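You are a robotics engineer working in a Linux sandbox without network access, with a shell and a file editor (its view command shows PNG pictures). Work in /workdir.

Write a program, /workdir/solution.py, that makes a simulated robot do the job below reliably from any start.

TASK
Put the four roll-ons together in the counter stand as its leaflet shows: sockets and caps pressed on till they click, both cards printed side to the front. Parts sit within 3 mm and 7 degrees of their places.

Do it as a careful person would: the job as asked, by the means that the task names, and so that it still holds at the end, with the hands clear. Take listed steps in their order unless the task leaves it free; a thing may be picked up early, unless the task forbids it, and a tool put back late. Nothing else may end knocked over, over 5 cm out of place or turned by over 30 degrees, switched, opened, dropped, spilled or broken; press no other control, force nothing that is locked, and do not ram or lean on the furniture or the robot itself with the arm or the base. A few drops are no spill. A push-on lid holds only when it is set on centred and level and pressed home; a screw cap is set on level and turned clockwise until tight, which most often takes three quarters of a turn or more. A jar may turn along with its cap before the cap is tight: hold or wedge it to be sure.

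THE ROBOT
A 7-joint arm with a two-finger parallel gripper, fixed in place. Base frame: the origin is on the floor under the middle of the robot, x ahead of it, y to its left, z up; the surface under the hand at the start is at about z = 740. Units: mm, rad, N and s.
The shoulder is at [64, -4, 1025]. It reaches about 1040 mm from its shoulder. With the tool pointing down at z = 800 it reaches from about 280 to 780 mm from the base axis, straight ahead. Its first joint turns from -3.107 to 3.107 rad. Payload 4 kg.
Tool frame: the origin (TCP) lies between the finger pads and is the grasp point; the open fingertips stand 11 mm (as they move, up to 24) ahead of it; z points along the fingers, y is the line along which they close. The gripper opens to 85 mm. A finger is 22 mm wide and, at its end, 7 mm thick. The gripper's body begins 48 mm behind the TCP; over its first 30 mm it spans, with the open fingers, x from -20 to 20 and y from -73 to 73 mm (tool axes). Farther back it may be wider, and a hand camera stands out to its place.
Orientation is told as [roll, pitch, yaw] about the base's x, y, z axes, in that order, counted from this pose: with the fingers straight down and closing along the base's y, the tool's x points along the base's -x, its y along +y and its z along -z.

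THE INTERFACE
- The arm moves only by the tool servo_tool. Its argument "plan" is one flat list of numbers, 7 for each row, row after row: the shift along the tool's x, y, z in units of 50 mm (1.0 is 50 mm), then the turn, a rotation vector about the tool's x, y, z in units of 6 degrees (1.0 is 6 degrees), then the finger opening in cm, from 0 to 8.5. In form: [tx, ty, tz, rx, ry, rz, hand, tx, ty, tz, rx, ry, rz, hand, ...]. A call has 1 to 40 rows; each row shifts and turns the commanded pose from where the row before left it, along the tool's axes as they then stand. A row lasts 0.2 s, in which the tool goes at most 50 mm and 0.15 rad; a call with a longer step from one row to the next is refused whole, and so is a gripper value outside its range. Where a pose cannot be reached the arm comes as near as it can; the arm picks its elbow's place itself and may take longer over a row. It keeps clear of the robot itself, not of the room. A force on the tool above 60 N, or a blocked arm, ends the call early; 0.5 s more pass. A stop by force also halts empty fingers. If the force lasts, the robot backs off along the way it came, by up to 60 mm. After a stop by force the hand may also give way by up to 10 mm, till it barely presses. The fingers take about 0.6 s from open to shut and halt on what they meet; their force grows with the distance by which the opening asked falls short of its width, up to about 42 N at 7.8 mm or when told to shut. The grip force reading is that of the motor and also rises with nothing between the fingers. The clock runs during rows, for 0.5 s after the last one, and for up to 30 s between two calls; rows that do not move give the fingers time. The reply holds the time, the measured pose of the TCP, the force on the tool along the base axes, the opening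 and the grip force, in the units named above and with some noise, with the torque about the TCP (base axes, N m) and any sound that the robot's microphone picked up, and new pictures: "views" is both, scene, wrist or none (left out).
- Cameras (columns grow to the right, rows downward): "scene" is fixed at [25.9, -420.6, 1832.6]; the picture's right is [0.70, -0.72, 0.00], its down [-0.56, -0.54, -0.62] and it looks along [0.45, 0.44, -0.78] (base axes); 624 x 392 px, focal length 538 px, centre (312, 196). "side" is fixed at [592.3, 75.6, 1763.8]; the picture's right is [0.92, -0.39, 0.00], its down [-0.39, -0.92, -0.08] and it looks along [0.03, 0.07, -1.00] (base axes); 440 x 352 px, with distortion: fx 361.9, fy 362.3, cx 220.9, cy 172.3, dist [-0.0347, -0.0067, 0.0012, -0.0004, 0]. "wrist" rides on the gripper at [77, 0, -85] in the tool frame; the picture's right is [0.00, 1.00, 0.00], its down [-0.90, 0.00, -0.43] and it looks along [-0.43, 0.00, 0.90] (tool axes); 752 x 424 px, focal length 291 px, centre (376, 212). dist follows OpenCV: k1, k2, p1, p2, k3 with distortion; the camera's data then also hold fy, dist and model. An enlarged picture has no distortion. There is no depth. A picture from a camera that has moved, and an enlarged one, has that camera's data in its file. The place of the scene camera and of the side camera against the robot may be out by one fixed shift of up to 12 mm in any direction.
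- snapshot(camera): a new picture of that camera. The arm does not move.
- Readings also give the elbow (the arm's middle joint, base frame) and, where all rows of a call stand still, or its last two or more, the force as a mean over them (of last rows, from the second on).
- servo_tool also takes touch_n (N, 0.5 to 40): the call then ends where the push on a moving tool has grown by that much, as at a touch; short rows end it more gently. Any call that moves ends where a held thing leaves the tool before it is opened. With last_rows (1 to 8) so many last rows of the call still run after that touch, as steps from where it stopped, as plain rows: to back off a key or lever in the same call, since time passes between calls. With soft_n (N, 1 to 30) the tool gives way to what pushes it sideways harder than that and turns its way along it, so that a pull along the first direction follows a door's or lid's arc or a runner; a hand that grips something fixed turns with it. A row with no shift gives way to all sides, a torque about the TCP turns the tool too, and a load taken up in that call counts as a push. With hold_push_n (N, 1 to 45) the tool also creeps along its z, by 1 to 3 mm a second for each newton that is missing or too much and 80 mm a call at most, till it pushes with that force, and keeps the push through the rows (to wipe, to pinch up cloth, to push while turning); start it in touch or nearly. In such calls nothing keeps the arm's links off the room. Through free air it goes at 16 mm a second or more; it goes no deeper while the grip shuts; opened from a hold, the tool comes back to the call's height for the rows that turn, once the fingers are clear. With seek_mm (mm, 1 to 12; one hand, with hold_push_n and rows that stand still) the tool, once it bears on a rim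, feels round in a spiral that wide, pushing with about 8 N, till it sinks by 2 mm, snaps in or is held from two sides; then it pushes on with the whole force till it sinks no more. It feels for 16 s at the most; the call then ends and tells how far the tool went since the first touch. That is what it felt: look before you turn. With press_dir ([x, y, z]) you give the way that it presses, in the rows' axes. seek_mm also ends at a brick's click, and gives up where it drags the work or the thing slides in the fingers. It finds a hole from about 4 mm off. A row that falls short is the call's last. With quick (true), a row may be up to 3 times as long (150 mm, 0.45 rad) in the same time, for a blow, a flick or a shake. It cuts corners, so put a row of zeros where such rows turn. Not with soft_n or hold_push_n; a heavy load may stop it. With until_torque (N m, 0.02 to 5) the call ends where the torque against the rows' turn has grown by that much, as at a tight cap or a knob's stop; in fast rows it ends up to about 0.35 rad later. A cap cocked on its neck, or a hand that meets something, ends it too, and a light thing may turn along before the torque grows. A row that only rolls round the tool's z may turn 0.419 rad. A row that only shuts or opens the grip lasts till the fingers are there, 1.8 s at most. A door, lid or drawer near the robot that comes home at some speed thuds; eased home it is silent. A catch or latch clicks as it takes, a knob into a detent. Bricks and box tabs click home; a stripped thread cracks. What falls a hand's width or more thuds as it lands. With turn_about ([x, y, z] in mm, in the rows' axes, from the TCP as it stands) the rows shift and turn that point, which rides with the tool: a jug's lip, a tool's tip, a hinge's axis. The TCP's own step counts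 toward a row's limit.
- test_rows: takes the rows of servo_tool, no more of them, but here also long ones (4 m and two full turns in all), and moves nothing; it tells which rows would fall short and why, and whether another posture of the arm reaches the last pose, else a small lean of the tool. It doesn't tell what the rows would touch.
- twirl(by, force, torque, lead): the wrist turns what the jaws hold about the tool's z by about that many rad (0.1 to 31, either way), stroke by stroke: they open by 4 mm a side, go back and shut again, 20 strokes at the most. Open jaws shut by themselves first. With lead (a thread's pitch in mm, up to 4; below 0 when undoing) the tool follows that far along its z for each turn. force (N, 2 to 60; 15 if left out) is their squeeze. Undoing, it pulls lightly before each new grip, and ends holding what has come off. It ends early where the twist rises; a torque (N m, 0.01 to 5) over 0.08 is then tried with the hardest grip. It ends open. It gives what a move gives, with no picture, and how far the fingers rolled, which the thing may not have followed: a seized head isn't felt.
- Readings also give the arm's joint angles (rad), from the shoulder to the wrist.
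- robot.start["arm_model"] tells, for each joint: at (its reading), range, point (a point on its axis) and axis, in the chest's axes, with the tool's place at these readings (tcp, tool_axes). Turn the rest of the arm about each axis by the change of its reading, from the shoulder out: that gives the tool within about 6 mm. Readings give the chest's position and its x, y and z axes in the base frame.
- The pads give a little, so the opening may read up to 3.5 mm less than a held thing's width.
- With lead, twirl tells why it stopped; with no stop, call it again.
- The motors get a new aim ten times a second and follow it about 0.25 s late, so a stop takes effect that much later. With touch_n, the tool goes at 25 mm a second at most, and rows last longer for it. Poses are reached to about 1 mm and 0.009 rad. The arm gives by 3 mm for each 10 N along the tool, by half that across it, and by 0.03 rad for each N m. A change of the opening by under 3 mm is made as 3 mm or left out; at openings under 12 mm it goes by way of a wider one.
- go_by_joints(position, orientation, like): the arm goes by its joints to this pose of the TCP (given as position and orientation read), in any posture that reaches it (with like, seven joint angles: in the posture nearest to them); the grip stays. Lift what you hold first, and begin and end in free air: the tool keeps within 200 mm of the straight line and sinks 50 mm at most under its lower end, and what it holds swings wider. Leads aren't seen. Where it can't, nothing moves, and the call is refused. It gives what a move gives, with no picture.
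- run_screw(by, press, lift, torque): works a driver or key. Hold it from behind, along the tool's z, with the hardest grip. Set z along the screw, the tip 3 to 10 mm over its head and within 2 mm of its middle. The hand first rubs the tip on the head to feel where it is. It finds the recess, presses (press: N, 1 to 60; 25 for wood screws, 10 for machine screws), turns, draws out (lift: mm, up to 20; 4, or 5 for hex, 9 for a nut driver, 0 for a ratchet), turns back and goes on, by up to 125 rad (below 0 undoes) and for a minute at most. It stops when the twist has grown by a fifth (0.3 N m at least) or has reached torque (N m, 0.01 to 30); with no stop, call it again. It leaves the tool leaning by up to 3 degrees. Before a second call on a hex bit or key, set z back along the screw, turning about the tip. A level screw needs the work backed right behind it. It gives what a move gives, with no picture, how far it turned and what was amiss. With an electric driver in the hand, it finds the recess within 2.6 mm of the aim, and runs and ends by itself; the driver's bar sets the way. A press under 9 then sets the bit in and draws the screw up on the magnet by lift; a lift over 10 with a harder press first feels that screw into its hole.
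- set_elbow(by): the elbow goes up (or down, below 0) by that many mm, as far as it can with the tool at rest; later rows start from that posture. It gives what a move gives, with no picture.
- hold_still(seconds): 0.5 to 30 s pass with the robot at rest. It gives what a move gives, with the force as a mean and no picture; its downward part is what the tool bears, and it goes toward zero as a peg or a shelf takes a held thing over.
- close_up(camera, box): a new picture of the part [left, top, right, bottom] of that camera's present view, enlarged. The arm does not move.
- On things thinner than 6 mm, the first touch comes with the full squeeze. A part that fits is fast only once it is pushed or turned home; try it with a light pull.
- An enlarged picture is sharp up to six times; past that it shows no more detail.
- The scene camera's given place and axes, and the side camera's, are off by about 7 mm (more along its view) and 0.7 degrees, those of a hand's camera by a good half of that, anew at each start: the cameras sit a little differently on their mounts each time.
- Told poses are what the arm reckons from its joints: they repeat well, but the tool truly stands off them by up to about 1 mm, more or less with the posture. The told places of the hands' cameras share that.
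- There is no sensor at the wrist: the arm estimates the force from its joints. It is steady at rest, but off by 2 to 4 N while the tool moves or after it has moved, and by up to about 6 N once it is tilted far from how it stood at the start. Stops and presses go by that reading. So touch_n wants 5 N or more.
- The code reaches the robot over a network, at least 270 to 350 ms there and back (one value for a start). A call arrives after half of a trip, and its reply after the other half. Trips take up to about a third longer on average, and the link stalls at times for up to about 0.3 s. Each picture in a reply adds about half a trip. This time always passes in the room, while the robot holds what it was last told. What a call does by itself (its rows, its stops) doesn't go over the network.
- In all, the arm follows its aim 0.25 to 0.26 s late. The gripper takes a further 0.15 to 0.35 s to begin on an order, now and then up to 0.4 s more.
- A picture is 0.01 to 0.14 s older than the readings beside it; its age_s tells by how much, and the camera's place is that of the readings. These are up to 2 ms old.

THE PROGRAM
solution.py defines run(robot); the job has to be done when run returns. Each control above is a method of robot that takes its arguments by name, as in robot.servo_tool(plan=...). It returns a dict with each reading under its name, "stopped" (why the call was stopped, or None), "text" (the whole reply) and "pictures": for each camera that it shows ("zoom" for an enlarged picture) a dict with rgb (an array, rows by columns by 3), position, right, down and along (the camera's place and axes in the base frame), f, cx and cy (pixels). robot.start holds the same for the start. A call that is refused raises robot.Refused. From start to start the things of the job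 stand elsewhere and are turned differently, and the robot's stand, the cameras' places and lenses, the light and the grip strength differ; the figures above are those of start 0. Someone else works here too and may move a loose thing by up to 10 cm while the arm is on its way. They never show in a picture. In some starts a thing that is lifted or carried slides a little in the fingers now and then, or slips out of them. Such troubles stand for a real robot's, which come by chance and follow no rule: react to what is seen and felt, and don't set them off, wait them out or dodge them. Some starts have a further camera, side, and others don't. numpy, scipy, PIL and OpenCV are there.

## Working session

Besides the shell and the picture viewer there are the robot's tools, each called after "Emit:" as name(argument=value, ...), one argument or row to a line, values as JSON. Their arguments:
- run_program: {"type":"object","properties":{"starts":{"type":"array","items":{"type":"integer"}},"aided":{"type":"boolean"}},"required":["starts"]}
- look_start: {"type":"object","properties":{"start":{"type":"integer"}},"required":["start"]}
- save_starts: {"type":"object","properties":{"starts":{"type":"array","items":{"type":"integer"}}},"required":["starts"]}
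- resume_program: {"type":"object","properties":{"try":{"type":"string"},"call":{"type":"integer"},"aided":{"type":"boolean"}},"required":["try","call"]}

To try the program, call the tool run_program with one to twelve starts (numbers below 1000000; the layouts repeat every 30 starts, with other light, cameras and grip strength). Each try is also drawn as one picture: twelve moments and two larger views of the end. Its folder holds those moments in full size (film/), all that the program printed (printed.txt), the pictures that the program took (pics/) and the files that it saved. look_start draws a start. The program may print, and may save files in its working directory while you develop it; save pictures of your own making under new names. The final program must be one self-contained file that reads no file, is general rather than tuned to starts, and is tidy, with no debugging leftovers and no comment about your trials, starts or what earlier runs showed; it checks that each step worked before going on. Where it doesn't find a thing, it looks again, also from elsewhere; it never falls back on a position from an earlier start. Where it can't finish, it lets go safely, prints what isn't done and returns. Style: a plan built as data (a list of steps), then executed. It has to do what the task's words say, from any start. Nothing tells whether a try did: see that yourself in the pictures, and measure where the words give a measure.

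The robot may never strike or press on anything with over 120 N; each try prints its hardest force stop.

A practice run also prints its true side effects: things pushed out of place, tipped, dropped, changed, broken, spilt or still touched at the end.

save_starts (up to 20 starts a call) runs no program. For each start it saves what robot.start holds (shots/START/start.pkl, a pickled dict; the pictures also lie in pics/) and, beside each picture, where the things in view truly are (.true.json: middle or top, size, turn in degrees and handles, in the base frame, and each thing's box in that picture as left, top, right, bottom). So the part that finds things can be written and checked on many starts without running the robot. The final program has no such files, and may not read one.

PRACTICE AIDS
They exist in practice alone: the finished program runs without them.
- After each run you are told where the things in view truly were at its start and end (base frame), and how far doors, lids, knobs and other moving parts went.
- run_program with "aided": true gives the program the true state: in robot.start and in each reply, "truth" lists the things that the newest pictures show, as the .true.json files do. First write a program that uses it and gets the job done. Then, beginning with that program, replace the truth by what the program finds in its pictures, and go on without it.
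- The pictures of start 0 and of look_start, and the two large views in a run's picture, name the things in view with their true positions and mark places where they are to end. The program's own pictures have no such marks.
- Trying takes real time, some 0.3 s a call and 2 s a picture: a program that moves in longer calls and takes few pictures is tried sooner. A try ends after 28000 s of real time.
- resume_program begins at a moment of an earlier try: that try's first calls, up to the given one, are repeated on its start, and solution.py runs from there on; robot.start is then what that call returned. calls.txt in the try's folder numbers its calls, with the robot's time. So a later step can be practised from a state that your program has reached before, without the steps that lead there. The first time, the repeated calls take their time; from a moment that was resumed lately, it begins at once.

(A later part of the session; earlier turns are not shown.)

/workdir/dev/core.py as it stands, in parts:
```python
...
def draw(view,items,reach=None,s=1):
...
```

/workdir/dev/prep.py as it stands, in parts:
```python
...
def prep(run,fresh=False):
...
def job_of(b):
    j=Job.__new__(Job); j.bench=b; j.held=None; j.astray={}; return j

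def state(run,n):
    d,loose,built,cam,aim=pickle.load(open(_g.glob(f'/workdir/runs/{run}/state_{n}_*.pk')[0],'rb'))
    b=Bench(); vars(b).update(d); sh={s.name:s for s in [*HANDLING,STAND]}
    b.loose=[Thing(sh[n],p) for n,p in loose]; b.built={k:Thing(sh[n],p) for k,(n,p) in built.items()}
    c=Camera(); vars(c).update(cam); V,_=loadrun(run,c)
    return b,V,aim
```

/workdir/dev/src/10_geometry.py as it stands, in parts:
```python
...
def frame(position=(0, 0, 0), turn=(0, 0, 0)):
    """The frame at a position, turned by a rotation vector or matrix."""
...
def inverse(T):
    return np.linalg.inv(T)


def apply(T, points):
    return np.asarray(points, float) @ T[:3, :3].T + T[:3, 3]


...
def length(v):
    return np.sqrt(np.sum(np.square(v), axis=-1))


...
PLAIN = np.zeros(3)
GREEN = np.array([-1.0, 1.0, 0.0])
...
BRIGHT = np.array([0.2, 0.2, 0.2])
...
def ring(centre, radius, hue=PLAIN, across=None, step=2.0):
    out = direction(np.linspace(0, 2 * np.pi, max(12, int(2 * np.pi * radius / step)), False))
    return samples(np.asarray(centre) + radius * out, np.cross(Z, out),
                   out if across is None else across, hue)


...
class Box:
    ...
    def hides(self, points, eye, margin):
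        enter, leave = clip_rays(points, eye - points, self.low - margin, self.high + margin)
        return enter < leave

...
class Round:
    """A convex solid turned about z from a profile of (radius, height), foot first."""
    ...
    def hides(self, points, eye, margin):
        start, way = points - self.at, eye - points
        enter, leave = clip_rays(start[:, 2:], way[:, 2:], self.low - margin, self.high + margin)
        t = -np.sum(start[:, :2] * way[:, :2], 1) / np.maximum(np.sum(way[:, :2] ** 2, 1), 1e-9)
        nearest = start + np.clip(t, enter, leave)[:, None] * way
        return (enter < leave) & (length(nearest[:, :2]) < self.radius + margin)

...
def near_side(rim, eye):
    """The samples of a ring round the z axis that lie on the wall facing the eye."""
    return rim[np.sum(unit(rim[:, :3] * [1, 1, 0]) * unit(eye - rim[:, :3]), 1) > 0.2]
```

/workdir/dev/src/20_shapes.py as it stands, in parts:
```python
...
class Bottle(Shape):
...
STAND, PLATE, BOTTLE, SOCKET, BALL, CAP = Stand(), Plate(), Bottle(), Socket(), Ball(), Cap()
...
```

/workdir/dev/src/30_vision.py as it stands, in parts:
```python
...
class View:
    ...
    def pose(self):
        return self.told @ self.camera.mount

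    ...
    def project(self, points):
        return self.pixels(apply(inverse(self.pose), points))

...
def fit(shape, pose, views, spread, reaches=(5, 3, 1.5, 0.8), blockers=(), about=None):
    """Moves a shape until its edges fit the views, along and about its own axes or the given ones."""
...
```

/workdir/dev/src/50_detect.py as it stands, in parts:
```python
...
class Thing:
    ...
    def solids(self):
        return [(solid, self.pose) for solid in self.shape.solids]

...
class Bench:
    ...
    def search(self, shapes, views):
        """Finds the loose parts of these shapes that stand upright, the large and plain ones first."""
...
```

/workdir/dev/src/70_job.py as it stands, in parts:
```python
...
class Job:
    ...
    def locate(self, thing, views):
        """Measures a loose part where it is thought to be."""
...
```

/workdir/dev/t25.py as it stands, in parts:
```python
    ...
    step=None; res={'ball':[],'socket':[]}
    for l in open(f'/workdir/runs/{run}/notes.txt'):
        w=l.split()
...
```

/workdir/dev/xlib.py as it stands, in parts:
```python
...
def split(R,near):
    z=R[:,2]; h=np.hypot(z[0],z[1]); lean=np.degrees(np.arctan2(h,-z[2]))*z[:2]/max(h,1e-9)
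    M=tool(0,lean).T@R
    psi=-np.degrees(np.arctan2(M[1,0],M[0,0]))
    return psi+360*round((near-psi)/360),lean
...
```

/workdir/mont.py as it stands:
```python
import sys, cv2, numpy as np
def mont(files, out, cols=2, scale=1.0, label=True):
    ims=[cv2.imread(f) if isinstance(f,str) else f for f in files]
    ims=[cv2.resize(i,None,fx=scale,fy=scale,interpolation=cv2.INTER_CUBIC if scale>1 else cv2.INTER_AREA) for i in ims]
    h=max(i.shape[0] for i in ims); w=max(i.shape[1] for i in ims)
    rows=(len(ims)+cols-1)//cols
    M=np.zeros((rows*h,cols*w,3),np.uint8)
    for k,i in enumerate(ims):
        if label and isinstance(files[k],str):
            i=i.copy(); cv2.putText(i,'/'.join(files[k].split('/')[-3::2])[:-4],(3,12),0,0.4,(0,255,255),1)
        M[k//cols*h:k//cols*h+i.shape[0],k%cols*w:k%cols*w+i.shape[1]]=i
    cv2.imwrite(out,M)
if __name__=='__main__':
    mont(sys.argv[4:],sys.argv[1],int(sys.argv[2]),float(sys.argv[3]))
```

```bash
cd /workdir/dev; cat src/60_arm.py src/65_plan.py; cat dbg.py slip.py mk.sh prep.py show.py ed.py
```

```text
# ---------------------------------------------------------------- the arm

SHOULDER = np.array([60.0, 0, 1025])
UPPER_ARM, FOREARM, HAND = 420.8, 314.4, 309.5
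DOWN = frame(turn=np.pi * Y)


def tool_frame(position, spin, lean=(0, 0)):
    """The tool spun about the vertical, then leant so that the fingers point along lean."""
    return frame(position, (lean[1], -lean[0], 0)) @ frame(turn=spin * Z) @ DOWN


def bearing(point):
    return np.arctan2(point[1] - SHOULDER[1], point[0] - SHOULDER[0])


def attitude(T, roll=0.0):
    """Position, spin and lean of a tool frame, with the spin nearest to that roll of the wrist."""
    lean = np.arccos(np.clip(-T[2, 2], -1, 1)) * unit(T[:2, 2])
    spin = heading(frame(turn=(-lean[1], lean[0], 0)) @ T @ DOWN)
    near = bearing(T[:3, 3]) + roll - np.pi
    return np.array([*T[:3, 3], near + wrap(spin - near), *lean])


def reachable(T, margin=1.0):
    """Whether the arm, elbow up, has this pose well away from its limits and singular postures."""
    wrist = T[:3, 3] - HAND * T[:3, 2] - SHOULDER
    span = length(wrist)
    if not 243 + 22 * margin < span < 734 - 10 * margin:
        return False
    upper, fore = (np.arcsin(wrist[2] / span) + way * np.arccos((a ** 2 + span ** 2 - b ** 2) / (2 * a * span))
                   for way, a, b in ((1, UPPER_ARM, FOREARM), (-1, FOREARM, UPPER_ARM)))
    out = unit(wrist * [1, 1, 0])
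    x, y, z = (np.cos(fore) * out + np.sin(fore) * Z) @ T[:3, :3]
    bend = (np.sin(fore) * out - np.cos(fore) * Z) @ T[:3, 2] + 0.6 * abs(np.cross(Z, out) @ T[:3, 2])
    roll = max(abs(np.arctan2(y, x)), abs(attitude(T)[3] - bearing(T[:3, 3]) + np.pi))
    return np.cos(upper) > 0.1 * margin and bend > 0.22 * margin and np.arccos(z) < 2.04 - 0.1 * margin and roll < 3.1 - 0.3 * margin


def between(start, goals, step, roll=0.0):
    """Tool frames through the goals, at most step mm and 0.13 rad apart."""
    start, poses = attitude(start, roll), []
    for end in map(attitude, goals):
        count = int(np.ceil(max(length((end - start)[:3]) / step, length((end - start)[3:]) / 0.13, 1e-6)))
        poses += [tool_frame(at[:3], at[3], at[4:]) for at in np.linspace(start, end, count + 1)[1:]]
        start = end
    return poses


class Arm:
    """Moves the tool between frames and keeps the newest readings.

    Rows count from the commanded pose, which is never told: aim is the estimate of it.
    """

    def __init__(self, robot):
        self.robot, self.camera, self.heard = robot, Camera(), []
        self.take(robot.start)
        self.aim, self.opening = self.pose, min(85.0, self.width)

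    def take(self, reply):
        turn = Rotation.from_euler('xyz', reply['orientation']).as_matrix()
        self.pose = frame(reply['position'], turn) @ DOWN
        self.width, self.joints, self.elbow = reply['width'], reply['joint angles'], np.array(reply['elbow'])
        self.roll = self.joints[6]
        self.heard += [reply['heard']] if reply.get('heard') else []
        self.stopped = reply['stopped']

    def send(self, poses, rest, **options):
        """Runs through the poses and rests; tells whether the tool stands at the last one."""
        poses = [self.aim] + poses
        poses += poses[-1:] * rest
        for first in range(0, len(poses) - 1, 40):
            rows = [inverse(a) @ b for a, b in zip(poses[first:first + 40], poses[first + 1:])]
            plan = [[*row[:3, 3] / 50, *turn_of(row) / np.radians(6), self.opening / 10] for row in rows]
            self.take(self.robot.servo_tool(plan=np.ravel(plan).tolist(), **options))
            error = inverse(poses[first + len(rows)]) @ self.pose
            if self.stopped or length(error[:3, 3]) > 10:
                break
        error = inverse(poses[-1]) @ self.pose
        turned, there = length(turn_of(error)) < 0.02, length(error[:3, 3]) < 2
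        if turned and there and not self.stopped:
            self.aim = poses[-1] @ frame(0.25 * error[:3, 3], 0.25 * turn_of(error))
            return True
        self.aim = frame(self.pose[:3, 3], (poses[-1] if turned else self.pose)[:3, :3])
        return False

    def move(self, *goals, step=40, rest=2, **options):
        """Goes through the goals, making up once for falling short; tells whether it got there without a stop."""
        poses = between(self.aim, goals, step, self.roll)
        if self.send(poses, rest, **options):
            return True
        if self.stopped and not (self.opening and 'left the tool' in self.stopped):
            return False
        reached = np.argmin([length((pose - self.pose)[:3, 3]) + 100 * length(turn_of(inverse(pose) @ self.pose)) for pose in poses])
        return self.send(between(self.aim, poses[reached + 1:] or poses[-1:], step, self.roll), rest, **options)

    def open_to(self, opening):
        self.opening, aim = float(np.clip(opening, 0, 85)), self.aim
        self.send([], 1)
        self.aim = aim

    def raise_elbow(self):
        """Brings the elbow back on top where it has drifted to a side."""
        if abs((self.elbow - SHOULDER) @ np.cross(Z, direction(bearing(apply(self.pose, -HAND * Z))))) > 50:
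            self.take(self.robot.set_elbow(by=400))
            self.aim = self.pose

    def unwind(self):
        """Takes the plain posture for the present pose, if the joints are wound against each other."""
        if max(abs(self.joints[2]), abs(self.joints[4])) > 0.9:
            turn = Rotation.from_matrix((self.pose @ DOWN)[:3, :3]).as_euler('xyz')
            self.take(self.robot.go_by_joints(position=self.pose[:3, 3].tolist(), orientation=turn.tolist(),
                                              like=[0, 0.3, 0, 1.6, 0, 0.8, 0]))
            self.aim = self.pose

    def clicked(self):
        return any(word in sound for sound in self.heard for word in ('snap', 'click'))

    def press(self, forces):
        """Presses down with each force in turn until it clicks, then backs off.

        The arm creeps outward under load, so the push is aimed a little inward.
        """
        way = unit(-Z - 0.25 * direction(bearing(self.pose[:3, 3])))
        for force in forces:
            if not self.clicked():
                self.send([], 4, hold_push_n=force, press_dir=(way @ self.aim[:3, :3]).tolist())
                note('press', force, self.heard)
        self.move(shifted(self.aim, -35 * way), step=12)

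    def view(self, around=None, radius=0):
        """A picture from the hand; with a point, an enlarged one of what lies within radius of it."""
        if around is None:
            return View(self.robot.snapshot(camera='wrist')['pictures']['wrist'], self.camera, self.width)
        x, y, z = apply(inverse(self.pose @ CAMERA_IN_TOOL @ self.camera.mount), around)
        size = np.array([752, 424])
        half = size / 2 * np.clip(291 * radius / max(z, 1) / 212, 1 / 6, 1)
        middle = np.clip(size / 2 + 291 * np.array([x, y]) / max(z, 1), half, size - half)
        box = np.round([*middle - half, *middle + half]).astype(int).tolist()
        return View(self.robot.close_up(camera='wrist', box=box)['pictures']['zoom'], self.camera, self.width)
# ---------------------------------------------------------------- the plan

# width: between the pads; pinch: height of the grip on the part; lowest: height of the fingertips.
Hold = namedtuple('Hold', 'width pinch lowest')

# holds: the best first; depth: how far it goes into its seat; slack: how far above home it may seem to rest;
# press: the forces tried in turn until it clicks; lean: its tilt to the front as it goes in.
Handling = namedtuple('Handling', 'holds depth slack press lean', defaults=((), 0.0))
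HANDLING = {
    PLATE: Handling([Hold(16, 11, 3.5)], depth=12, slack=3),
    BOTTLE: Handling([Hold(37, 38, 22), Hold(30, 60, 53.5)], depth=16, slack=3),
    SOCKET: Handling([Hold(30.5, 14, 7)], depth=8, slack=3, press=(26, 33, 40)),
    BALL: Handling([Hold(25, 12.5, 6.5)], depth=14, slack=11),
    CAP: Handling([Hold(36.5, 24, 9)], depth=28, slack=3.5, press=(20, 28, 36)),
    HEADER: Handling([Hold(3, 113, 99)], depth=16, slack=9),
    TICKET: Handling([Hold(3, 35, 30)], depth=10, slack=5.5, lean=0.17),
}

# The part goes to the place 'at' in the frame of the part named by 'on'.
Step = namedtuple('Step', 'name shape on at')


def make_plan():
    """The leaflet's steps in their order; each row is filled from its middle outward."""
    wells = (1, 2, 0, 3)
    plan = [Step('plate', PLATE, 'stand', (0, 0, STAND.deck))]
    plan += [Step(f'bottle {n + 1}', BOTTLE, 'plate', (PLATE.wells[n], 0, 0)) for n in wells]
    plan += [Step(f'socket {n + 1}', SOCKET, f'bottle {n + 1}', (0, 0, 56)) for n in wells]
    plan += [Step(f'ball {n + 1}', BALL, f'socket {n + 1}', (0, 0, 6.5)) for n in wells]
    plan += [Step(f'cap {n + 1}', CAP, f'ball {n + 1}', (0, 0, -10.5)) for n in wells]
    plan += [Step('header card', HEADER, 'stand', (0, 45, STAND.deck))]
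    plan += [Step('ticket', TICKET, 'stand', (0, -46, STAND.deck))]
    return plan


# ---------------------------------------------------------------- grips and routes

class Grip(namedtuple('Grip', 'cost pose width opening rise tip')):
    """A way to hold a part.

    pose: the tool in the part's frame; opening: of the fingers as they come; rise: how far
    they back off to be clear of it; tip: by how much a card is tipped about its foot as they shut.
    """

    def on(self, thing):
        return thing.pose @ frame(turn=self.tip * X) @ self.pose


def pinching(width, height, spin, pitch, aside, inside):
    """The tool with its fingertips that far past a point on the part's axis."""
    return tool_frame(height * Z, spin) @ frame(turn=pitch * Y) @ frame((aside, 0, inside - fingertip(width)))


def turns(shape):
    """The turns about its own z that leave a part looking the same."""
    return np.radians(np.arange(0, 360, 15) if shape.turned else (0, 180) if shape is PLATE else (0,))


@lru_cache(None)
def mounting_grips(shape):
    """The grips that leave a part's foot free for its seat. The plate is taken by the web between two wells."""
    spins = (0, np.pi) if shape.flat else turns(shape) + np.pi / 2 * (shape is PLATE)
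    pitches = degrees(60, 15)[4:] if shape.flat else degrees(75, 5) if shape.turned else degrees(15, 15)
    grips = []
    for (rank, hold), spin, pitch in itertools.product(enumerate(HANDLING[shape].holds), spins, pitches):
        aside = 7 * np.sin(pitch)
        inside = (hold.pinch - hold.lowest - (11 - abs(aside)) * abs(np.sin(pitch))) / np.cos(pitch)
        pose = pinching(hold.width, hold.pinch, spin, pitch, aside + 25 * (shape is HEADER and pitch == 0), inside)
        if inside > 2 and Thing(shape, np.eye(4)).distance(apply(pose, HAND_BODY)).min() > 5:
            for tip in degrees(21 * shape.flat, 3):
                opening = hold.width + (28 if shape is PLATE else 11 if tip else 16) + 2 * shape.height * abs(np.sin(tip))
                cost = min((pitch / 0.26) ** 2, abs(pitch) / 0.13) + (tip / 0.1) ** 2 + 6 * rank
                grips.append(Grip(cost, pose, hold.width, round(opening), max(shape.height - hold.lowest + 12, 32), tip))
    return [grip for grip in grips if grip.opening < 80]


def turning_grips(thing):
    """The grips across a round part that lies or stands on its head."""
    width, height = HANDLING[thing.shape].holds[0].width, thing.shape.height
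    for spin, pitch in itertools.product(turns(thing.shape), degrees(180, 7.5)):
        _, slope, down = (thing.pose @ pinching(width, 0, spin, pitch, 0, 0))[2, :3]
        if down < -0.45 and abs(slope) < 0.6:
            for share, inside in itertools.product((0.4, 0.55, 0.7), (3, 7)):
                yield Grip(40 * slope ** 2 + 10 * abs(share - 0.55) + (7 - inside) / 2,
                           pinching(width, share * height, spin, pitch, 0, inside), width, round(width + 16), 50, 0)


def above(tool, by):
    """The tool moved as nearly upward as the faces of its pads allow."""
    return shifted(tool, by * unit(Z - tool[2, 1] * tool[:3, 1]))


def routes(start, goal):
    """Ways from start to goal as (effort, poses): higher or lower, and more or less round about at either end."""
    asides = [(far / 90, far * way) for far in (80, 170) for way in direction(degrees(180, 45)[1:])]
    detours = [(0, 0 * X, 0 * X)] + [(e, a * first, a * last) for e, a in asides for first, last in ((1, 0), (0, 1), (1, 1))]
    for rise, (effort, first, last) in itertools.product((0, 25, 50, 90, 140, 200), detours):
        z = max(start[2, 3], goal[2, 3]) + rise
        a, b = (above(pose, z - pose[2, 3]) for pose in (start, goal))
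        yield rise / 50 + effort, [pose for pose in (a, shifted(a, first), shifted(b, last), b) if reachable(pose)] + [goal]


def vantages(target):
    """Poses of the tool from which its camera looks at a point, as (the camera's place, pose)."""
    out = direction(bearing(target))
    for height, back, aside in itertools.product((230, 330), (0, 120, -90, 230), (-150, 150, 0, -75, 75)):
        eye = target - back * out + aside * np.cross(Z, out) + height * Z
        tools = [tool_frame((0, 0, 0), bearing(target) - np.pi, (lean + np.arctan2(back, height)) * out)
                 for lean in (0.36, 0.2, 0.05)]
        poses = [shifted(tool, eye - apply(tool, CAMERA_IN_TOOL[:3, 3])) for tool in tools]
        yield from [(eye, pose) for pose in poses if reachable(pose)][:1]
# development harness
import pickle, os, time, traceback
np.set_printoptions(suppress=True, precision=1, linewidth=250)
_LOG=open('notes.txt','w'); _R=[None]
def note(*a): print('%4d'%(_R[0].n if _R[0] else 0),*a,file=_LOG,flush=True)
class Tap:
    def __init__(s, robot): s.r=robot; s.start=robot.start; s.Refused=robot.Refused; s.log=[]; s.n=0; s.truth=[]
    def __getattr__(s, name):
        def call(**kw):
            r=getattr(s.r,name)(**kw); s.n+=1
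            s.log.append((name,kw,{k:v for k,v in r.items() if k not in('pictures',)}))
            if 'truth' in r: s.truth=r['truth']
            odd={k:v for k,v in r.items() if 'stopped' not in k and k not in("joints allow a turn about the tool's z of",'mean force','text','t','position','orientation','ft_force','moment','width','finger_force','joint angles','elbow','chest position','chest axes','pictures','arm_model','truth')}
            if r.get('stopped') and 'changed by as much' not in r['stopped']: odd['stopped']=r['stopped']
            for k in('hardest press of base, trunk or arm so far','stops so far'): odd.pop(k,0)
            if odd and odd!={'heard':'snap'} and name in('servo_tool','hold_still','go_by_joints'): note('   !!',r['t'],r['position'],r['width'],odd)
            return r
        return call
_persist=persist
def _dump(job,tag):
    b=job.bench; T=lambda t:(t.shape.name,t.pose)
    d={k:v for k,v in vars(b).items() if k not in('loose','built','room')}
    pickle.dump((d,[T(t) for t in b.loose],{k:T(t) for k,t in b.built.items()},vars(job.arm.camera),job.arm.aim),open(f'state_{_R[0].n}_{tag}.pk','wb'))
def persist(robot,name,action):
    job=getattr(action,'func',action).__self__
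    def act(attempt):
        try: action(attempt)
        except Exception: _dump(job,'trouble'); raise
    return _persist(robot,name,act)
_run=run
def run(robot):
    tap=_R[0]=Tap(robot); t0=time.time()
    try: _run(tap)
    except Exception as e:
        note(traceback.format_exc()); print('EXC',repr(e))
    finally:
        note('end, real',round(time.time()-t0),'cpu',round(time.process_time())); pickle.dump(tap.log,open('calls.pkl','wb'))
# dev only: lets parts go in mid-carry
SLIP_KINDS=(PLATE,BOTTLE,SOCKET,BALL,CAP); SLIP_SEED=0; SKIP_CARDS=False
_rng=[None]; _todo=set(); _mount=Job.mount; _insert=Job.insert; _move=Arm.move; _armed=[None]
def _mount2(self,step,attempt):
    if _rng[0] is None:
        _rng[0]=np.random.default_rng(SLIP_SEED+int(abs(self.arm.robot.start['position'][0])*10))
        for k in SLIP_KINDS:
            names=[s.name for s in make_plan() if s.shape is k]
            if k is not PLATE or _rng[0].random()<0.6: _todo.add(_rng[0].choice(names))
        note('SLIPS',_todo)
    if SKIP_CARDS and step.shape.flat: return
    _mount(self,step,attempt)
def _insert2(self,step,turn):
    if step.name in _todo: _todo.discard(step.name); _armed[0]=self
    _insert(self,step,turn)
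def _move2(self,*goals,step=40,**kw):
    job,_armed[0]=_armed[0],None
    if job is None: return _move(self,*goals,step=step,**kw)
    poses=between(self.aim,goals,step,self.roll); k=int(_rng[0].uniform(0.15,1.1)*len(poses))
    self.send(poses[:max(k-3,1)],0); self.opening=job.grip.width+(20 if job.held.shape is PLATE else 9)
    self.send(poses[max(k-3,1):k+1],5); note('SLIPPED',job.held.shape.name,self.pose[:3,3],k,len(poses))
    raise Trouble('injected slip')
Job.mount,Job.insert,Arm.move=_mount2,_insert2,_move2
#!/bin/bash
cd /workdir/dev; (for f in src/*.py "$@"; do cat $f; echo; echo; done) > ../solution.py
"""replays prepare() of a debug run; caches the bench"""
from core import *
import glob as _g
import time
def prep(run,fresh=False):
    f=f'/tmp/prep_{run}.pk'
    V,cam=loadrun(run)
    L=pickle.load(open(f'/workdir/runs/{run}/calls.pkl','rb'))
    ks=sorted(V); n=next(i for i,k in enumerate(ks) if V[k].f>320)-1
    views=[V[k] for k in ks[:n]]; close=[V[k] for k in ks[n:n+6]]
    cam.table_colour=table_colour(views[0].rgb)
    if os.path.exists(f) and not fresh:
        cam.mount,level,edges,extents,clutter,loose,stand=pickle.load(open(f,'rb'))
        b=Bench(); b.foreign=cv2.resize(clutter,GRID.shape[1::-1])>31; b.level,b.edges,b.extents,b.clutter=level,edges,extents,clutter
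        sh={s.name:s for s in HANDLING}
        b.loose=[Thing(sh[n],p) for n,p in loose]; b.built['stand']=Thing(STAND,stand)
        return b,V,cam,L
    b=Bench()
    for v in views: b.carve(v)
    place=candidates(STAND,views,b.level)[0][1]
    found=calibrate(cam,place,close[::2]+close[1::2]+views)
    b.built['stand']=Thing(STAND,found.pose); b.level=found.pose[2,3]
    b.take_stock(list(HANDLING),views+close[::2])
    pickle.dump((cam.mount,b.level,b.edges,b.extents,b.clutter,[(t.shape.name,t.pose) for t in b.loose],found.pose),open(f,'wb'))
    return b,V,cam,L
def job_of(b):
    j=Job.__new__(Job); j.bench=b; j.held=None; j.astray={}; return j

def state(run,n):
    d,loose,built,cam,aim=pickle.load(open(_g.glob(f'/workdir/runs/{run}/state_{n}_*.pk')[0],'rb'))
    b=Bench(); vars(b).update(d); sh={s.name:s for s in [*HANDLING,STAND]}
    b.loose=[Thing(sh[n],p) for n,p in loose]; b.built={k:Thing(sh[n],p) for k,(n,p) in built.items()}
    c=Camera(); vars(c).update(cam); V,_=loadrun(run,c)
    return b,V,aim
"""show.py cols scale run:call,call ... -> v/a.png"""
from core import *
import subprocess
fs=[]
for a in sys.argv[3:]:
    run,cs=a.split(':'); V,_=loadrun(run)
    for c in cs.split(','):
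        k=max(k for k in V if k<=int(c)); fs.append(V[k].file)
subprocess.run(['python3','mont.py','v/a.png',sys.argv[1],sys.argv[2],*fs],cwd='/workdir')
def sub(p,a,b,new):
    s=open(p).read(); i=s.index(a); j=s.index(b,i) if b else len(s); open(p,'w').write(s[:i]+new+s[j:])
def rep(p,a,new):
    s=open(p).read(); assert s.count(a)==1,(a,s.count(a)); open(p,'w').write(s.replace(a,new))
G,S,V,C,D,A,P,J=('/workdir/dev/src/'+n+'.py' for n in '10_geometry 20_shapes 30_vision 40_calibrate 50_detect 60_arm 65_plan 70_job'.split())
```

```bash
cd /workdir/runs; grep -n -A14 "==== bottle 4 0" 027_start23/notes.txt | cut -c1-220; echo ...; grep -n -A40 "==== bottle 4 1" 027_start23/notes.txt | cut -c1-220; echo; grep -n -A14 "==== bottle 4 0" 027_start24/notes.txt | cut -c1-220
```

```text
76: 162 ==== bottle 4 0
77- 162 choose 10.4 [822.5 421.  740.5] [-165.    29.     7.8] 30 0
78- 163 travel 0.5 3 [815.5 419.1 852.1] [-165.    29.     7.8]
79- 166 found 0.46 178 [-2.3 -1.2  0. ]
80- 166 TROUBLE the bottle is not where it was
81- 166 ==== bottle 4 1
82- 167 travel 0.0 3 [ 550.   40. 1060.] [-180.    20.6   -0. ]
83- 196 follow 0.89 2859 [-0.4 -0.2]
84- 196 stock 14 [488.8 994.7 771.6] [('ba', 504, 84), ('ba', 713, 18), ('ba', 736, 209), ('ba', 850, -245), ('ca', 485, -221), ('ca', 556, -199), ('ca', 648, -176), ('ca', 701, -240), ('he', 657, 416), ('so', 450, 186),
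85- 196    stray bottle 0.79 [824.  420.  772.5]
86- 196    stray bottle 0.37 [784.  128.  764.5]
87- 196    stray bottle 0.35 [788.  168.  764.5]
88- 196    stray bottle 0.33 [788.  216.  764.5]
89- 196    stray bottle 0.32 [960.  384.  825.5]
90- 197 travel 0.0 5 [712.9 358.9 888.7] [-151.2   34.2   18.8]
...
81: 166 ==== bottle 4 1
82- 167 travel 0.0 3 [ 550.   40. 1060.] [-180.    20.6   -0. ]
83- 196 follow 0.89 2859 [-0.4 -0.2]
84- 196 stock 14 [488.8 994.7 771.6] [('ba', 504, 84), ('ba', 713, 18), ('ba', 736, 209), ('ba', 850, -245), ('ca', 485, -221), ('ca', 556, -199), ('ca', 648, -176), ('ca', 701, -240), ('he', 657, 416), ('so', 450, 186),
85- 196    stray bottle 0.79 [824.  420.  772.5]
86- 196    stray bottle 0.37 [784.  128.  764.5]
87- 196    stray bottle 0.35 [788.  168.  764.5]
88- 196    stray bottle 0.33 [788.  216.  764.5]
89- 196    stray bottle 0.32 [960.  384.  825.5]
90- 197 travel 0.0 5 [712.9 358.9 888.7] [-151.2   34.2   18.8]
91- 199 travel 0.0 5 [787.9 229.  988.6] [-151.2   35.6   19.6]
92- 201 travel 1.0 5 [676.7 424.6 888.7] [-151.2   34.2   18.8]
93- 203        0.95 597 3.2 [821.7 420.1 772.8] [0.0, 0.0, 1.0]
94- 203        0.94 597 3.2 [821.7 420.1 772.8] [0.0, 0.0, 1.0]
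95- 203        0.11 474 -0.9 [814.6 448.1 826.3] [0.55, 0.43, -0.72]
96- 203 choose 10.3 [821.6 420.1 740.8] [-165.    29.     7.8] 30 0
97- 204 travel 1.4 4 [814.6 418.2 852.3] [-165.    29.     7.8]
98- 207 found 0.44 184 [-1.3 -0.5  0. ]
99- 207 TROUBLE the bottle is not where it was
100- 207 ==== bottle 4 2
101- 208 travel 0.0 3 [ 550.   40. 1060.] [-180.    20.6   -0. ]
102- 237 follow 0.86 2631 [ 0.2 -0. ]
103- 237 stock 14 [489.3 994.2 844.7] [('ba', 504, 84), ('ba', 713, 18), ('ba', 736, 209), ('ba', 850, -245), ('ca', 485, -221), ('ca', 556, -199), ('ca', 648, -176), ('ca', 701, -240), ('he', 657, 416), ('so', 450, 186)
104- 237    stray bottle 0.79 [824.  420.  772.5]
105- 237    stray bottle 0.41 [808.  380.  800.5]
106- 237    stray bottle 0.37 [784.  132.  764.5]
107- 237    stray bottle 0.35 [788.  168.  764.5]
108- 237    stray bottle 0.32 [756.  424.  825.5]
109- 238 travel 0.0 5 [712.9 358.9 888.7] [-151.2   34.2   18.8]
110- 240 travel 0.0 5 [701.5 181.5 988.8] [-151.2   40.6   22.3]
111- 243 travel 0.5 5 [676.7 424.6 888.7] [-151.2   34.2   18.8]
112- 245        0.78 611 2.4 [821.6 420.2 772.6] [-0.0, 0.0, 1.0]
113- 245        0.78 611 2.4 [821.6 420.3 772.6] [0.0, 0.0, 1.0]
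114- 245        0.13 528 -0.8 [800.2 445.5 846.1] [-0.03, 0.98, 0.18]
115- 245 choose 10.3 [821.6 420.1 740.6] [-165.    29.     7.8] 30 0
116- 246 travel 1.4 4 [814.6 418.3 852.2] [-165.    29.     7.8]
117- 249 found 0.46 178 [-1.3 -0.6  0. ]
118- 249 TROUBLE the bottle is not where it was
119- 249 ==== bottle 4 3
120- 250 travel 0.0 3 [ 550.   40. 1060.] [-180.    20.6   -0. ]
121- 282 follow 0.89 2928 [-0.1  0. ]

97: 208 ==== bottle 4 0
98- 208 choose 7.5 [780.4 400.6 740.4] [-180.   25.   -0.] 37 0
99- 209 travel 0.0 5 [779.2 400.6 841.9] [-180.   25.   -0.]
100- 212 found 0.5 210 [-0.7 -0.5  0. ]
101- 212 TROUBLE the bottle is not where it was
102- 212 ==== bottle 4 1
103- 213 travel 0.0 3 [ 550.   40. 1060.] [-180.    20.6   -0. ]
104- 242 follow 0.92 2984 [-0.1 -0.1]
105- 242 stock 14 [488.4 994.3 774.3] [('ba', 370, -236), ('ba', 517, -92), ('ba', 708, 27), ('ba', 858, -219), ('ca', 462, -197), ('ca', 562, -211), ('ca', 639, -194), ('ca', 736, -193), ('he', 608, 439), ('so', 462, 28
106- 242    stray bottle 0.83 [780.  400.  772.4]
107- 242    stray bottle 0.37 [780.  196.  764.4]
108- 242    stray bottle 0.35 [988.  344.  780.4]
109- 242    stray bottle 0.31 [768.  360.  800.4]
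110- 242    stray bottle 0.31 [784.  268.  752.4]
111- 243 travel 0.0 5 [743.  379.4 896.6] [-150.9   18.    10. ]
```

```bash
cd /workdir/dev; cat core.py; python3 show.py 2 1 027_start23:165,166 027_start24:211,212
```

```text
import glob as _g, pickle, sys
def note(*a): print(*a)
for _f in sorted(_g.glob('/workdir/dev/src/*.py')): exec(compile(open(_f).read(),_f,'exec'))
sys.path.insert(0,'/workdir')
from mont import mont
np.set_printoptions(suppress=True,precision=3,linewidth=170)
def load(run,cam=None):
    cam=cam or Camera(); out={}; w=85
    for i,(tag,r,p,R) in enumerate(pickle.load(open(f'/workdir/runs/{run}/log.pkl','rb'))):
        w=r.get('width',w)
        for k,c in r.get('pictures',{}).items():
            if k=='wrist' or (k=='zoom' and tag!='zoom_scene'): out[i]=View(c,cam,w); out[i].tag=tag
    return out,cam
def draw(view,items,reach=None,s=1):
    im=cv2.resize(np.ascontiguousarray(view.rgb[...,::-1]),None,fx=s,fy=s,interpolation=cv2.INTER_CUBIC)
    for shape,pose in items:
        sg=Sighting(view,view.pose,shape,pose,[] if isinstance(shape,Pads) else view.hand); m=match_edges(sg,reach or 1)
        at=view.project(apply(pose,m.points))
        for a,t,w in zip(at,m.targets,m.weight):
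            a=((a+.5)*s-.5)*16; t=((t+.5)*s-.5)*16
            if reach and w>0: cv2.line(im,tuple(a.astype(int)),tuple(t.astype(int)),(255,255,0),1,cv2.LINE_AA,4)
            cv2.circle(im,tuple(a.astype(int)),12,(255,0,255) if w>0 else (0,0,255),-1,cv2.LINE_AA,4)
    return im
import json, os
def loadrun(run,cam=None):
    """views of a debug run, by call number (as in notes.txt)"""
    cam=cam or Camera(); out={}; w=85
    L=pickle.load(open(f'/workdir/runs/{run}/calls.pkl','rb')); files=sorted(_g.glob(f'/workdir/runs/{run}/pics/*.png'))
    files=[f for f in files if not os.path.basename(f).startswith('000')]; k=0
    for i,(n,kw,r) in enumerate(L,1):
        w=r.get('width',w)
        if n in('snapshot','close_up'):
            c=json.load(open(files[k][:-3]+'json')); c['rgb']=cv2.imread(files[k])[...,::-1].copy()
            out[i]=View(c,cam,w); out[i].file=files[k]; k+=1
    return out,cam
```

View /workdir/v/a.png

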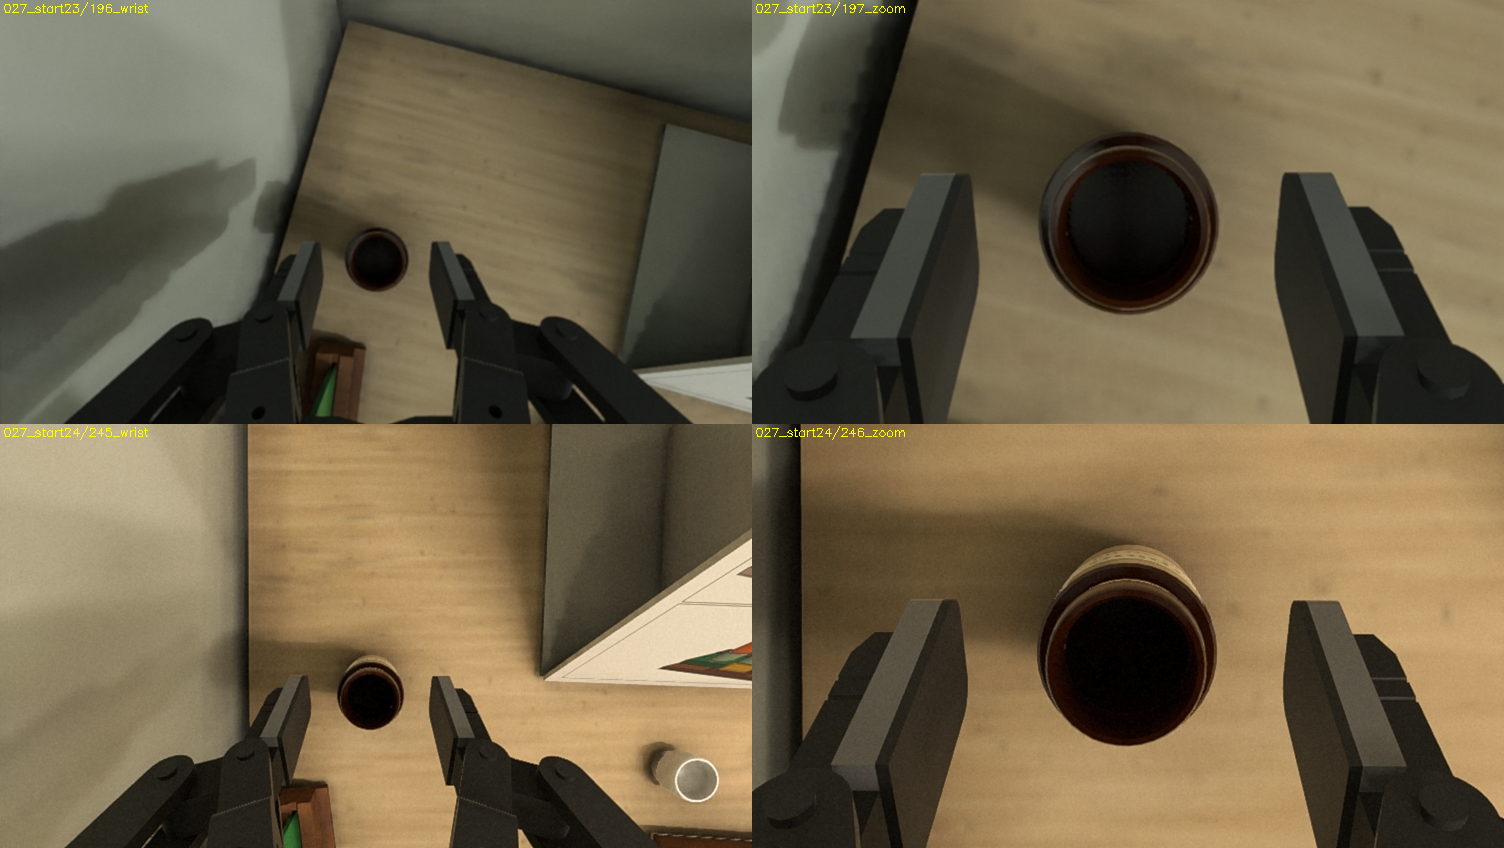

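```bash
cd /workdir/dev; cat > t29.py <<'E'
from prep import *
ims=[]
for run,n,p in (('027_start23',166,(821.6,420.1,740.6)),('027_start24',212,(780.4,400.6,740.4))):
    b,V,aim=state(run,n); j=job_of(b)
    t=Thing(BOTTLE,frame(p)); f=j.locate(t,[V[n-1],V[n]])
    print(apply(inverse(f.pose),V[n].pose[:3,3]))
    im=draw(V[n],[(BOTTLE,f.pose)],1.5,3); c=(V[n].project(t.middle+20*Z)*3).astype(int)
    ims.append(im[c[1]-360:c[1]+360,c[0]-360:c[0]+360])
cv2.imwrite('../v/a.png',np.hstack(ims))
E
python3 t29.py
```

```text
found 0.45 178 [-1.413 -0.326  0.   ]
[ 13.844   5.419 220.306]
found 0.5 210 [-0.697 -0.581  0.   ]
[ 34.709  -2.348 211.041]
```

View /workdir/v/a.png

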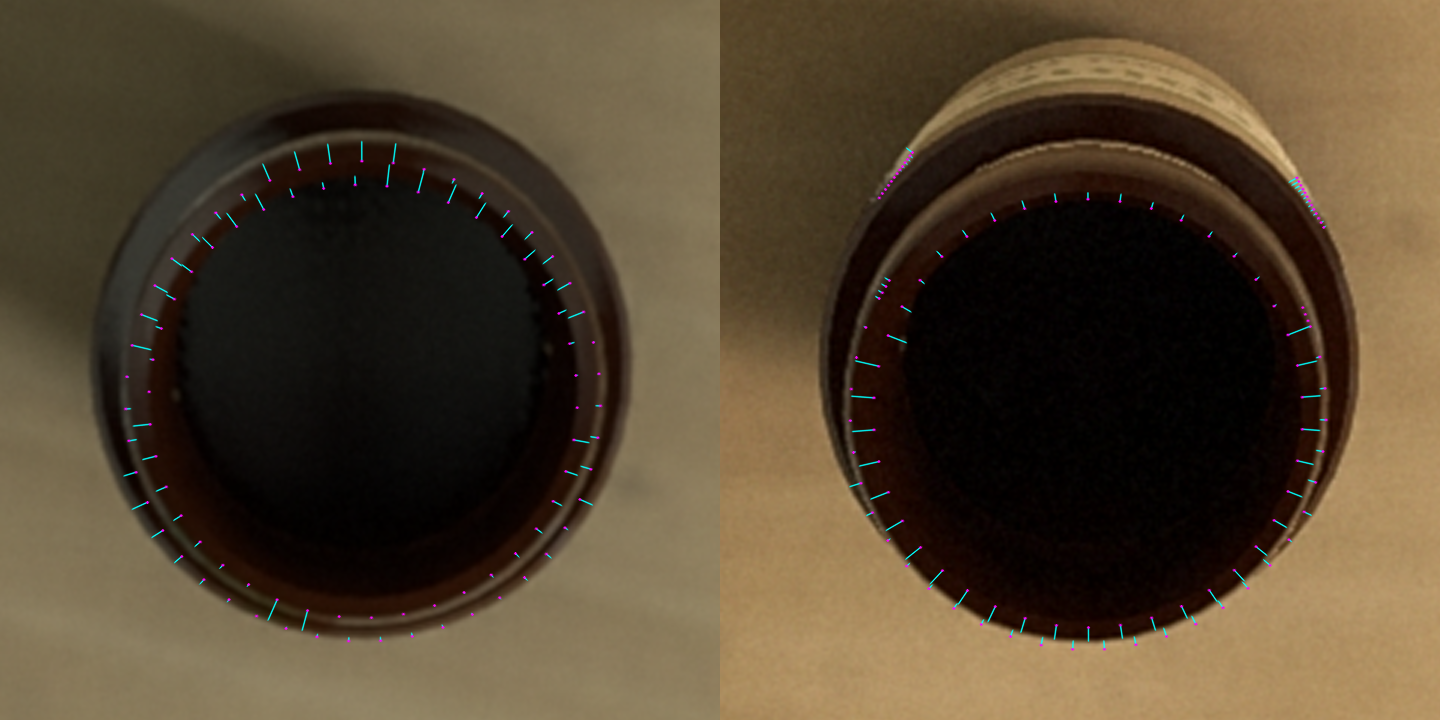

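```bash
cd /workdir/dev; cat > t30.py <<'E'
from prep import *
import re
old=Bottle()
class B2(Bottle):
    z=50
    def edges(self, eye):
        body=Round([(self.radius,46.8),(self.radius,self.z),(15,53)])
        found = [near_side(ring(z * Z, self.radius, hue, way * Z, 1.5), eye)
                 for z, hue, way in ((18.8, GREEN, -1), (22.8, BRIGHT, -1), (42.8, BRIGHT, 1), (46.8, GREEN, 1))]
        neck=self.neck.edges(eye, -BRIGHT, (False, True))
        neck=neck[~body.hides(neck[:,:3],2*neck[:,:3]-eye,0.3)]
        sh=body.edges(eye,-BRIGHT,(False,False),1.5)
        sh=sh[~self.solids[1].hides(sh[:,:3],eye,0.3)]
        found += [self.label.edges(eye, PLAIN, (False, False)), neck, sh]
        if eye[2] > self.height and length(eye[:2])>self.k*(eye[2]-64):
            found.append(ring(63.9 * Z, 13.5, -BRIGHT))
        if eye[2] < self.height + 0.7 * length(eye[:2]):
            found += [self.foot.edges(eye, PLAIN, (True, False)), self.shoulder.edges(eye, PLAIN, (False, False), 1)]
        return np.vstack(found)
def mk(z,k):
    b=B2(); b.z=z; b.k=k; return b
models=[old,mk(49,0),mk(50,0),mk(51,0),mk(50,0.3),mk(50,9)]
for run in sys.argv[1:]:
    b,V,cam,L=prep(run); step=None
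    for line in open(f'/workdir/runs/{run}/notes.txt'):
        w=line.split()
        if '====' in line: step=w[2]
        if step=='bottle' and w[1]=='choose': p=np.array(re.search(r'\[(.*?)\]',line).group(1).split(),float)
        if step=='bottle' and w[1]=='found':
            n=int(w[0]); out=[]
            for m in models:
                f=fit(m,frame(p),[V[n-1],V[n]],(6,6,0,0,0,0)); out.append('%.2f/%3d %5.1f %5.1f'%(f.share,f.seen,*(f.pose[:2,3]-p[:2])))
            e=V[n].pose[:3,3]-p
            print(run,n,'%.2f'%(length(e[:2])/(e[2]-64)),' | '.join(out))
E
python3 t30.py 027_start23 027_start24 027_start7 027_start21 026_start16 026_start17 2>&1 | grep -v -e calibrate -e stock -e spare
```

```text
027_start23 114 0.62 0.82/358   0.7   0.3 | 0.83/376   0.7   0.2 | 0.85/376   0.7   0.3 | 0.82/376   0.7   0.2 | 0.85/376   0.7   0.3 | 0.92/292   0.7   0.3
027_start23 131 0.44 0.71/285   0.5  -0.0 | 0.77/292   0.5  -0.0 | 0.78/292   0.5  -0.0 | 0.79/294   0.5  -0.0 | 0.78/292   0.5  -0.0 | 0.85/208   0.6  -0.0
027_start23 149 0.82 0.86/384  -0.4  -0.3 | 0.84/404  -0.4  -0.3 | 0.87/404  -0.4  -0.3 | 0.87/404  -0.4  -0.3 | 0.87/404  -0.4  -0.3 | 0.90/320  -0.4  -0.3
027_start23 166 0.08 0.46/178  -2.3  -1.2 | 0.87/238  -1.2  -0.9 | 0.87/238  -1.1  -0.9 | 0.87/238  -1.0  -0.8 | 0.97/154  -1.1  -0.8 | 0.97/154  -1.1  -0.8
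027_start23 207 0.09 0.45/184  -1.3  -0.5 | 0.89/238  -0.2  -0.1 | 0.88/238  -0.2  -0.1 | 0.86/238  -0.1  -0.1 | 0.96/154  -0.1  -0.0 | 0.96/154  -0.1  -0.0
027_start23 249 0.08 0.45/178  -1.3  -0.5 | 0.89/238  -0.1  -0.1 | 0.89/238  -0.0  -0.1 | 0.89/238   0.0  -0.1 | 1.00/154   0.0  -0.0 | 1.00/154   0.0  -0.0
027_start23 294 0.08 0.48/178  -1.3  -0.1 | 0.89/238  -0.1   0.2 | 0.91/238  -0.1   0.2 | 0.89/238  -0.0   0.2 | 0.99/154  -0.0   0.2 | 0.99/154  -0.0   0.2
027_start23 336 0.09 0.48/184  -1.7  -0.3 | 0.86/238  -0.6   0.1 | 0.87/238  -0.5   0.1 | 0.82/238  -0.4   0.2 | 0.98/154  -0.5   0.2 | 0.98/154  -0.5   0.2
027_start23 377 0.09 0.42/184  -1.4  -0.3 | 0.87/238  -0.3   0.1 | 0.87/238  -0.2   0.2 | 0.86/238  -0.1   0.2 | 0.97/154  -0.2   0.2 | 0.97/154  -0.2   0.2
027_start24 114 0.65 0.80/368   0.3  -0.6 | 0.82/384   0.3  -0.6 | 0.82/384   0.3  -0.6 | 0.82/384   0.3  -0.6 | 0.82/384   0.3  -0.6 | 0.88/300   0.3  -0.6
027_start24 131 0.46 0.82/304   0.5  -0.4 | 0.84/312   0.5  -0.4 | 0.86/314   0.5  -0.4 | 0.86/316   0.5  -0.4 | 0.86/314   0.5  -0.4 | 0.83/230   0.5  -0.4
027_start24 179 0.86 0.82/392   0.2  -0.1 | 0.81/415   0.2  -0.1 | 0.84/415   0.2  -0.1 | 0.84/415   0.2  -0.1 | 0.84/415   0.2  -0.1 | 0.84/331   0.2  -0.1
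027_start24 195 0.46 0.68/310  -0.1  -0.5 | 0.72/318  -0.0  -0.5 | 0.75/320  -0.0  -0.5 | 0.75/322   0.0  -0.5 | 0.75/320  -0.0  -0.5 | 0.73/236   0.1  -0.5
027_start24 212 0.23 0.50/210  -0.7  -0.6 | 0.68/200  -1.4  -0.6 | 0.62/202  -1.4  -0.6 | 0.59/206  -1.4  -0.7 | 0.85/118  -1.2  -0.6 | 0.85/118  -1.2  -0.6
027_start24 255 0.23 0.47/210   0.0  -0.2 | 0.66/200  -0.6  -0.2 | 0.62/204  -0.5  -0.3 | 0.59/208  -0.5  -0.3 | 0.83/120  -0.4  -0.3 | 0.83/120  -0.4  -0.3
027_start24 297 0.23 0.44/210  -0.3  -0.2 | 0.66/200  -0.9  -0.1 | 0.62/204  -0.9  -0.2 | 0.60/204  -0.9  -0.2 | 0.82/120  -0.8  -0.2 | 0.82/120  -0.8  -0.2
027_start24 340 0.23 0.43/210  -0.2  -0.1 | 0.62/200  -1.0  -0.1 | 0.62/204  -0.9  -0.2 | 0.58/208  -0.9  -0.2 | 0.79/120  -0.8  -0.1 | 0.79/120  -0.8  -0.1
027_start24 382 0.23 0.50/210  -0.4   0.4 | 0.67/202  -0.5   0.3 | 0.64/204  -0.4   0.3 | 0.59/208  -0.4   0.3 | 0.82/120  -0.4   0.3 | 0.82/120  -0.4   0.3
027_start24 424 0.23 0.49/208   0.1  -0.3 | 0.66/202  -0.6  -0.2 | 0.60/205  -0.6  -0.2 | 0.59/210  -0.6  -0.2 | 0.83/121  -0.5  -0.2 | 0.83/121  -0.5  -0.2
027_start7 115 0.65 0.75/370   0.5  -0.3 | 0.77/386   0.5  -0.3 | 0.77/386   0.5  -0.3 | 0.77/388   0.5  -0.3 | 0.77/386   0.5  -0.3 | 0.83/302   0.6  -0.3
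027_start7 132 0.89 0.81/398   0.7  -0.6 | 0.80/422   0.7  -0.7 | 0.82/422   0.7  -0.7 | 0.83/422   0.7  -0.6 | 0.82/422   0.7  -0.7 | 0.87/338   0.7  -0.6
027_start7 180 0.46 0.74/310   0.4  -0.0 | 0.80/320   0.4   0.0 | 0.80/320   0.4   0.0 | 0.80/322   0.4   0.0 | 0.80/320   0.4   0.0 | 0.83/236   0.4   0.0
027_start7 196 0.88 0.80/398  -0.4  -0.1 | 0.79/420  -0.4  -0.1 | 0.81/420  -0.4  -0.1 | 0.79/420  -0.4  -0.1 | 0.81/420  -0.4  -0.1 | 0.87/336  -0.4  -0.2
027_start7 212 0.18 0.66/214  -1.2   1.2 | 0.74/224  -1.1   1.2 | 0.74/231  -1.1   1.2 | 0.72/240  -1.1   1.2 | 0.40/134   1.4  -1.3 | 0.40/134   1.4  -1.3
027_start21 59 0.66 0.82/370   0.6  -0.8 | 0.82/386   0.6  -0.8 | 0.83/386   0.6  -0.8 | 0.84/388   0.6  -0.8 | 0.83/386   0.6  -0.8 | 0.86/302   0.6  -0.8
027_start21 107 0.76 0.95/406  -0.2  -0.1 | 0.93/422  -0.2  -0.1 | 0.96/422  -0.2  -0.1 | 0.96/422  -0.2  -0.1 | 0.96/422  -0.2  -0.1 | 0.95/338  -0.2  -0.1
027_start21 123 0.21 0.69/ 59  -0.2  -0.4 | 0.83/ 71  -0.3  -0.2 | 0.83/ 71  -0.2  -0.1 | 0.84/ 68  -0.2  -0.1 | 0.94/ 49  -0.0  -0.4 | 0.94/ 49  -0.0  -0.4
027_start21 139 1.62 0.00/  0   0.0   0.0 | 0.00/  0   0.0   0.0 | 0.00/  0   0.0   0.0 | 0.00/  0   0.0   0.0 | 0.00/  0   0.0   0.0 | 0.00/  0   0.0   0.0
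027_start21 155 4.73 0.83/183   0.3   1.9 | 0.83/184   0.2   1.9 | 0.83/184   0.2   1.9 | 0.83/184   0.3   1.9 | 0.83/184   0.2   1.9 | 0.83/184   0.2   1.9
026_start16 113 0.67 0.89/370   0.8  -0.2 | 0.89/386   0.8  -0.2 | 0.91/386   0.8  -0.2 | 0.91/386   0.8  -0.2 | 0.91/386   0.8  -0.2 | 0.94/302   0.8  -0.2
026_start16 129 0.87 0.90/396   1.2  -0.4 | 0.88/416   1.2  -0.4 | 0.91/416   1.2  -0.4 | 0.91/416   1.2  -0.4 | 0.91/416   1.2  -0.4 | 0.95/332   1.2  -0.4
026_start16 177 0.47 0.89/318   0.7  -0.0 | 0.92/324   0.7  -0.0 | 0.92/328   0.7  -0.0 | 0.92/328   0.7  -0.0 | 0.92/328   0.7  -0.0 | 0.93/244   0.7  -0.0
026_start16 193 0.48 0.82/320   0.6   0.4 | 0.83/330   0.6   0.4 | 0.84/330   0.6   0.4 | 0.84/330   0.6   0.4 | 0.84/330   0.6   0.4 | 0.87/246   0.6   0.4
026_start16 210 1.00 0.89/406  -0.1   0.3 | 0.87/430  -0.1   0.3 | 0.89/430  -0.1   0.4 | 0.86/430  -0.1   0.3 | 0.89/430  -0.1   0.4 | 0.90/346  -0.1   0.4
026_start17 60 0.66 0.85/368   0.2  -0.2 | 0.86/384   0.2  -0.2 | 0.87/384   0.2  -0.2 | 0.87/386   0.2  -0.2 | 0.87/384   0.2  -0.2 | 0.89/300   0.2  -0.2
026_start17 76 0.88 0.93/392   0.3  -0.0 | 0.91/414   0.3  -0.0 | 0.94/414   0.3   0.0 | 0.93/414   0.3  -0.0 | 0.94/414   0.3   0.0 | 0.96/330   0.3  -0.0
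026_start17 129 0.47 0.77/314   0.4   0.3 | 0.81/324   0.4   0.3 | 0.81/324   0.4   0.3 | 0.82/324   0.4   0.3 | 0.81/324   0.4   0.3 | 0.78/240   0.4   0.3
026_start17 146 0.89 0.90/396   0.2  -0.5 | 0.89/418   0.2  -0.5 | 0.91/418   0.2  -0.5 | 0.91/418   0.2  -0.5 | 0.91/418   0.2  -0.5 | 0.96/334   0.2  -0.5
026_start17 164 1.00 0.90/404  -0.1  -0.4 | 0.88/428  -0.1  -0.4 | 0.90/428  -0.1  -0.4 | 0.89/428  -0.1  -0.4 | 0.90/428  -0.1  -0.4 | 0.91/346  -0.1  -0.4
```

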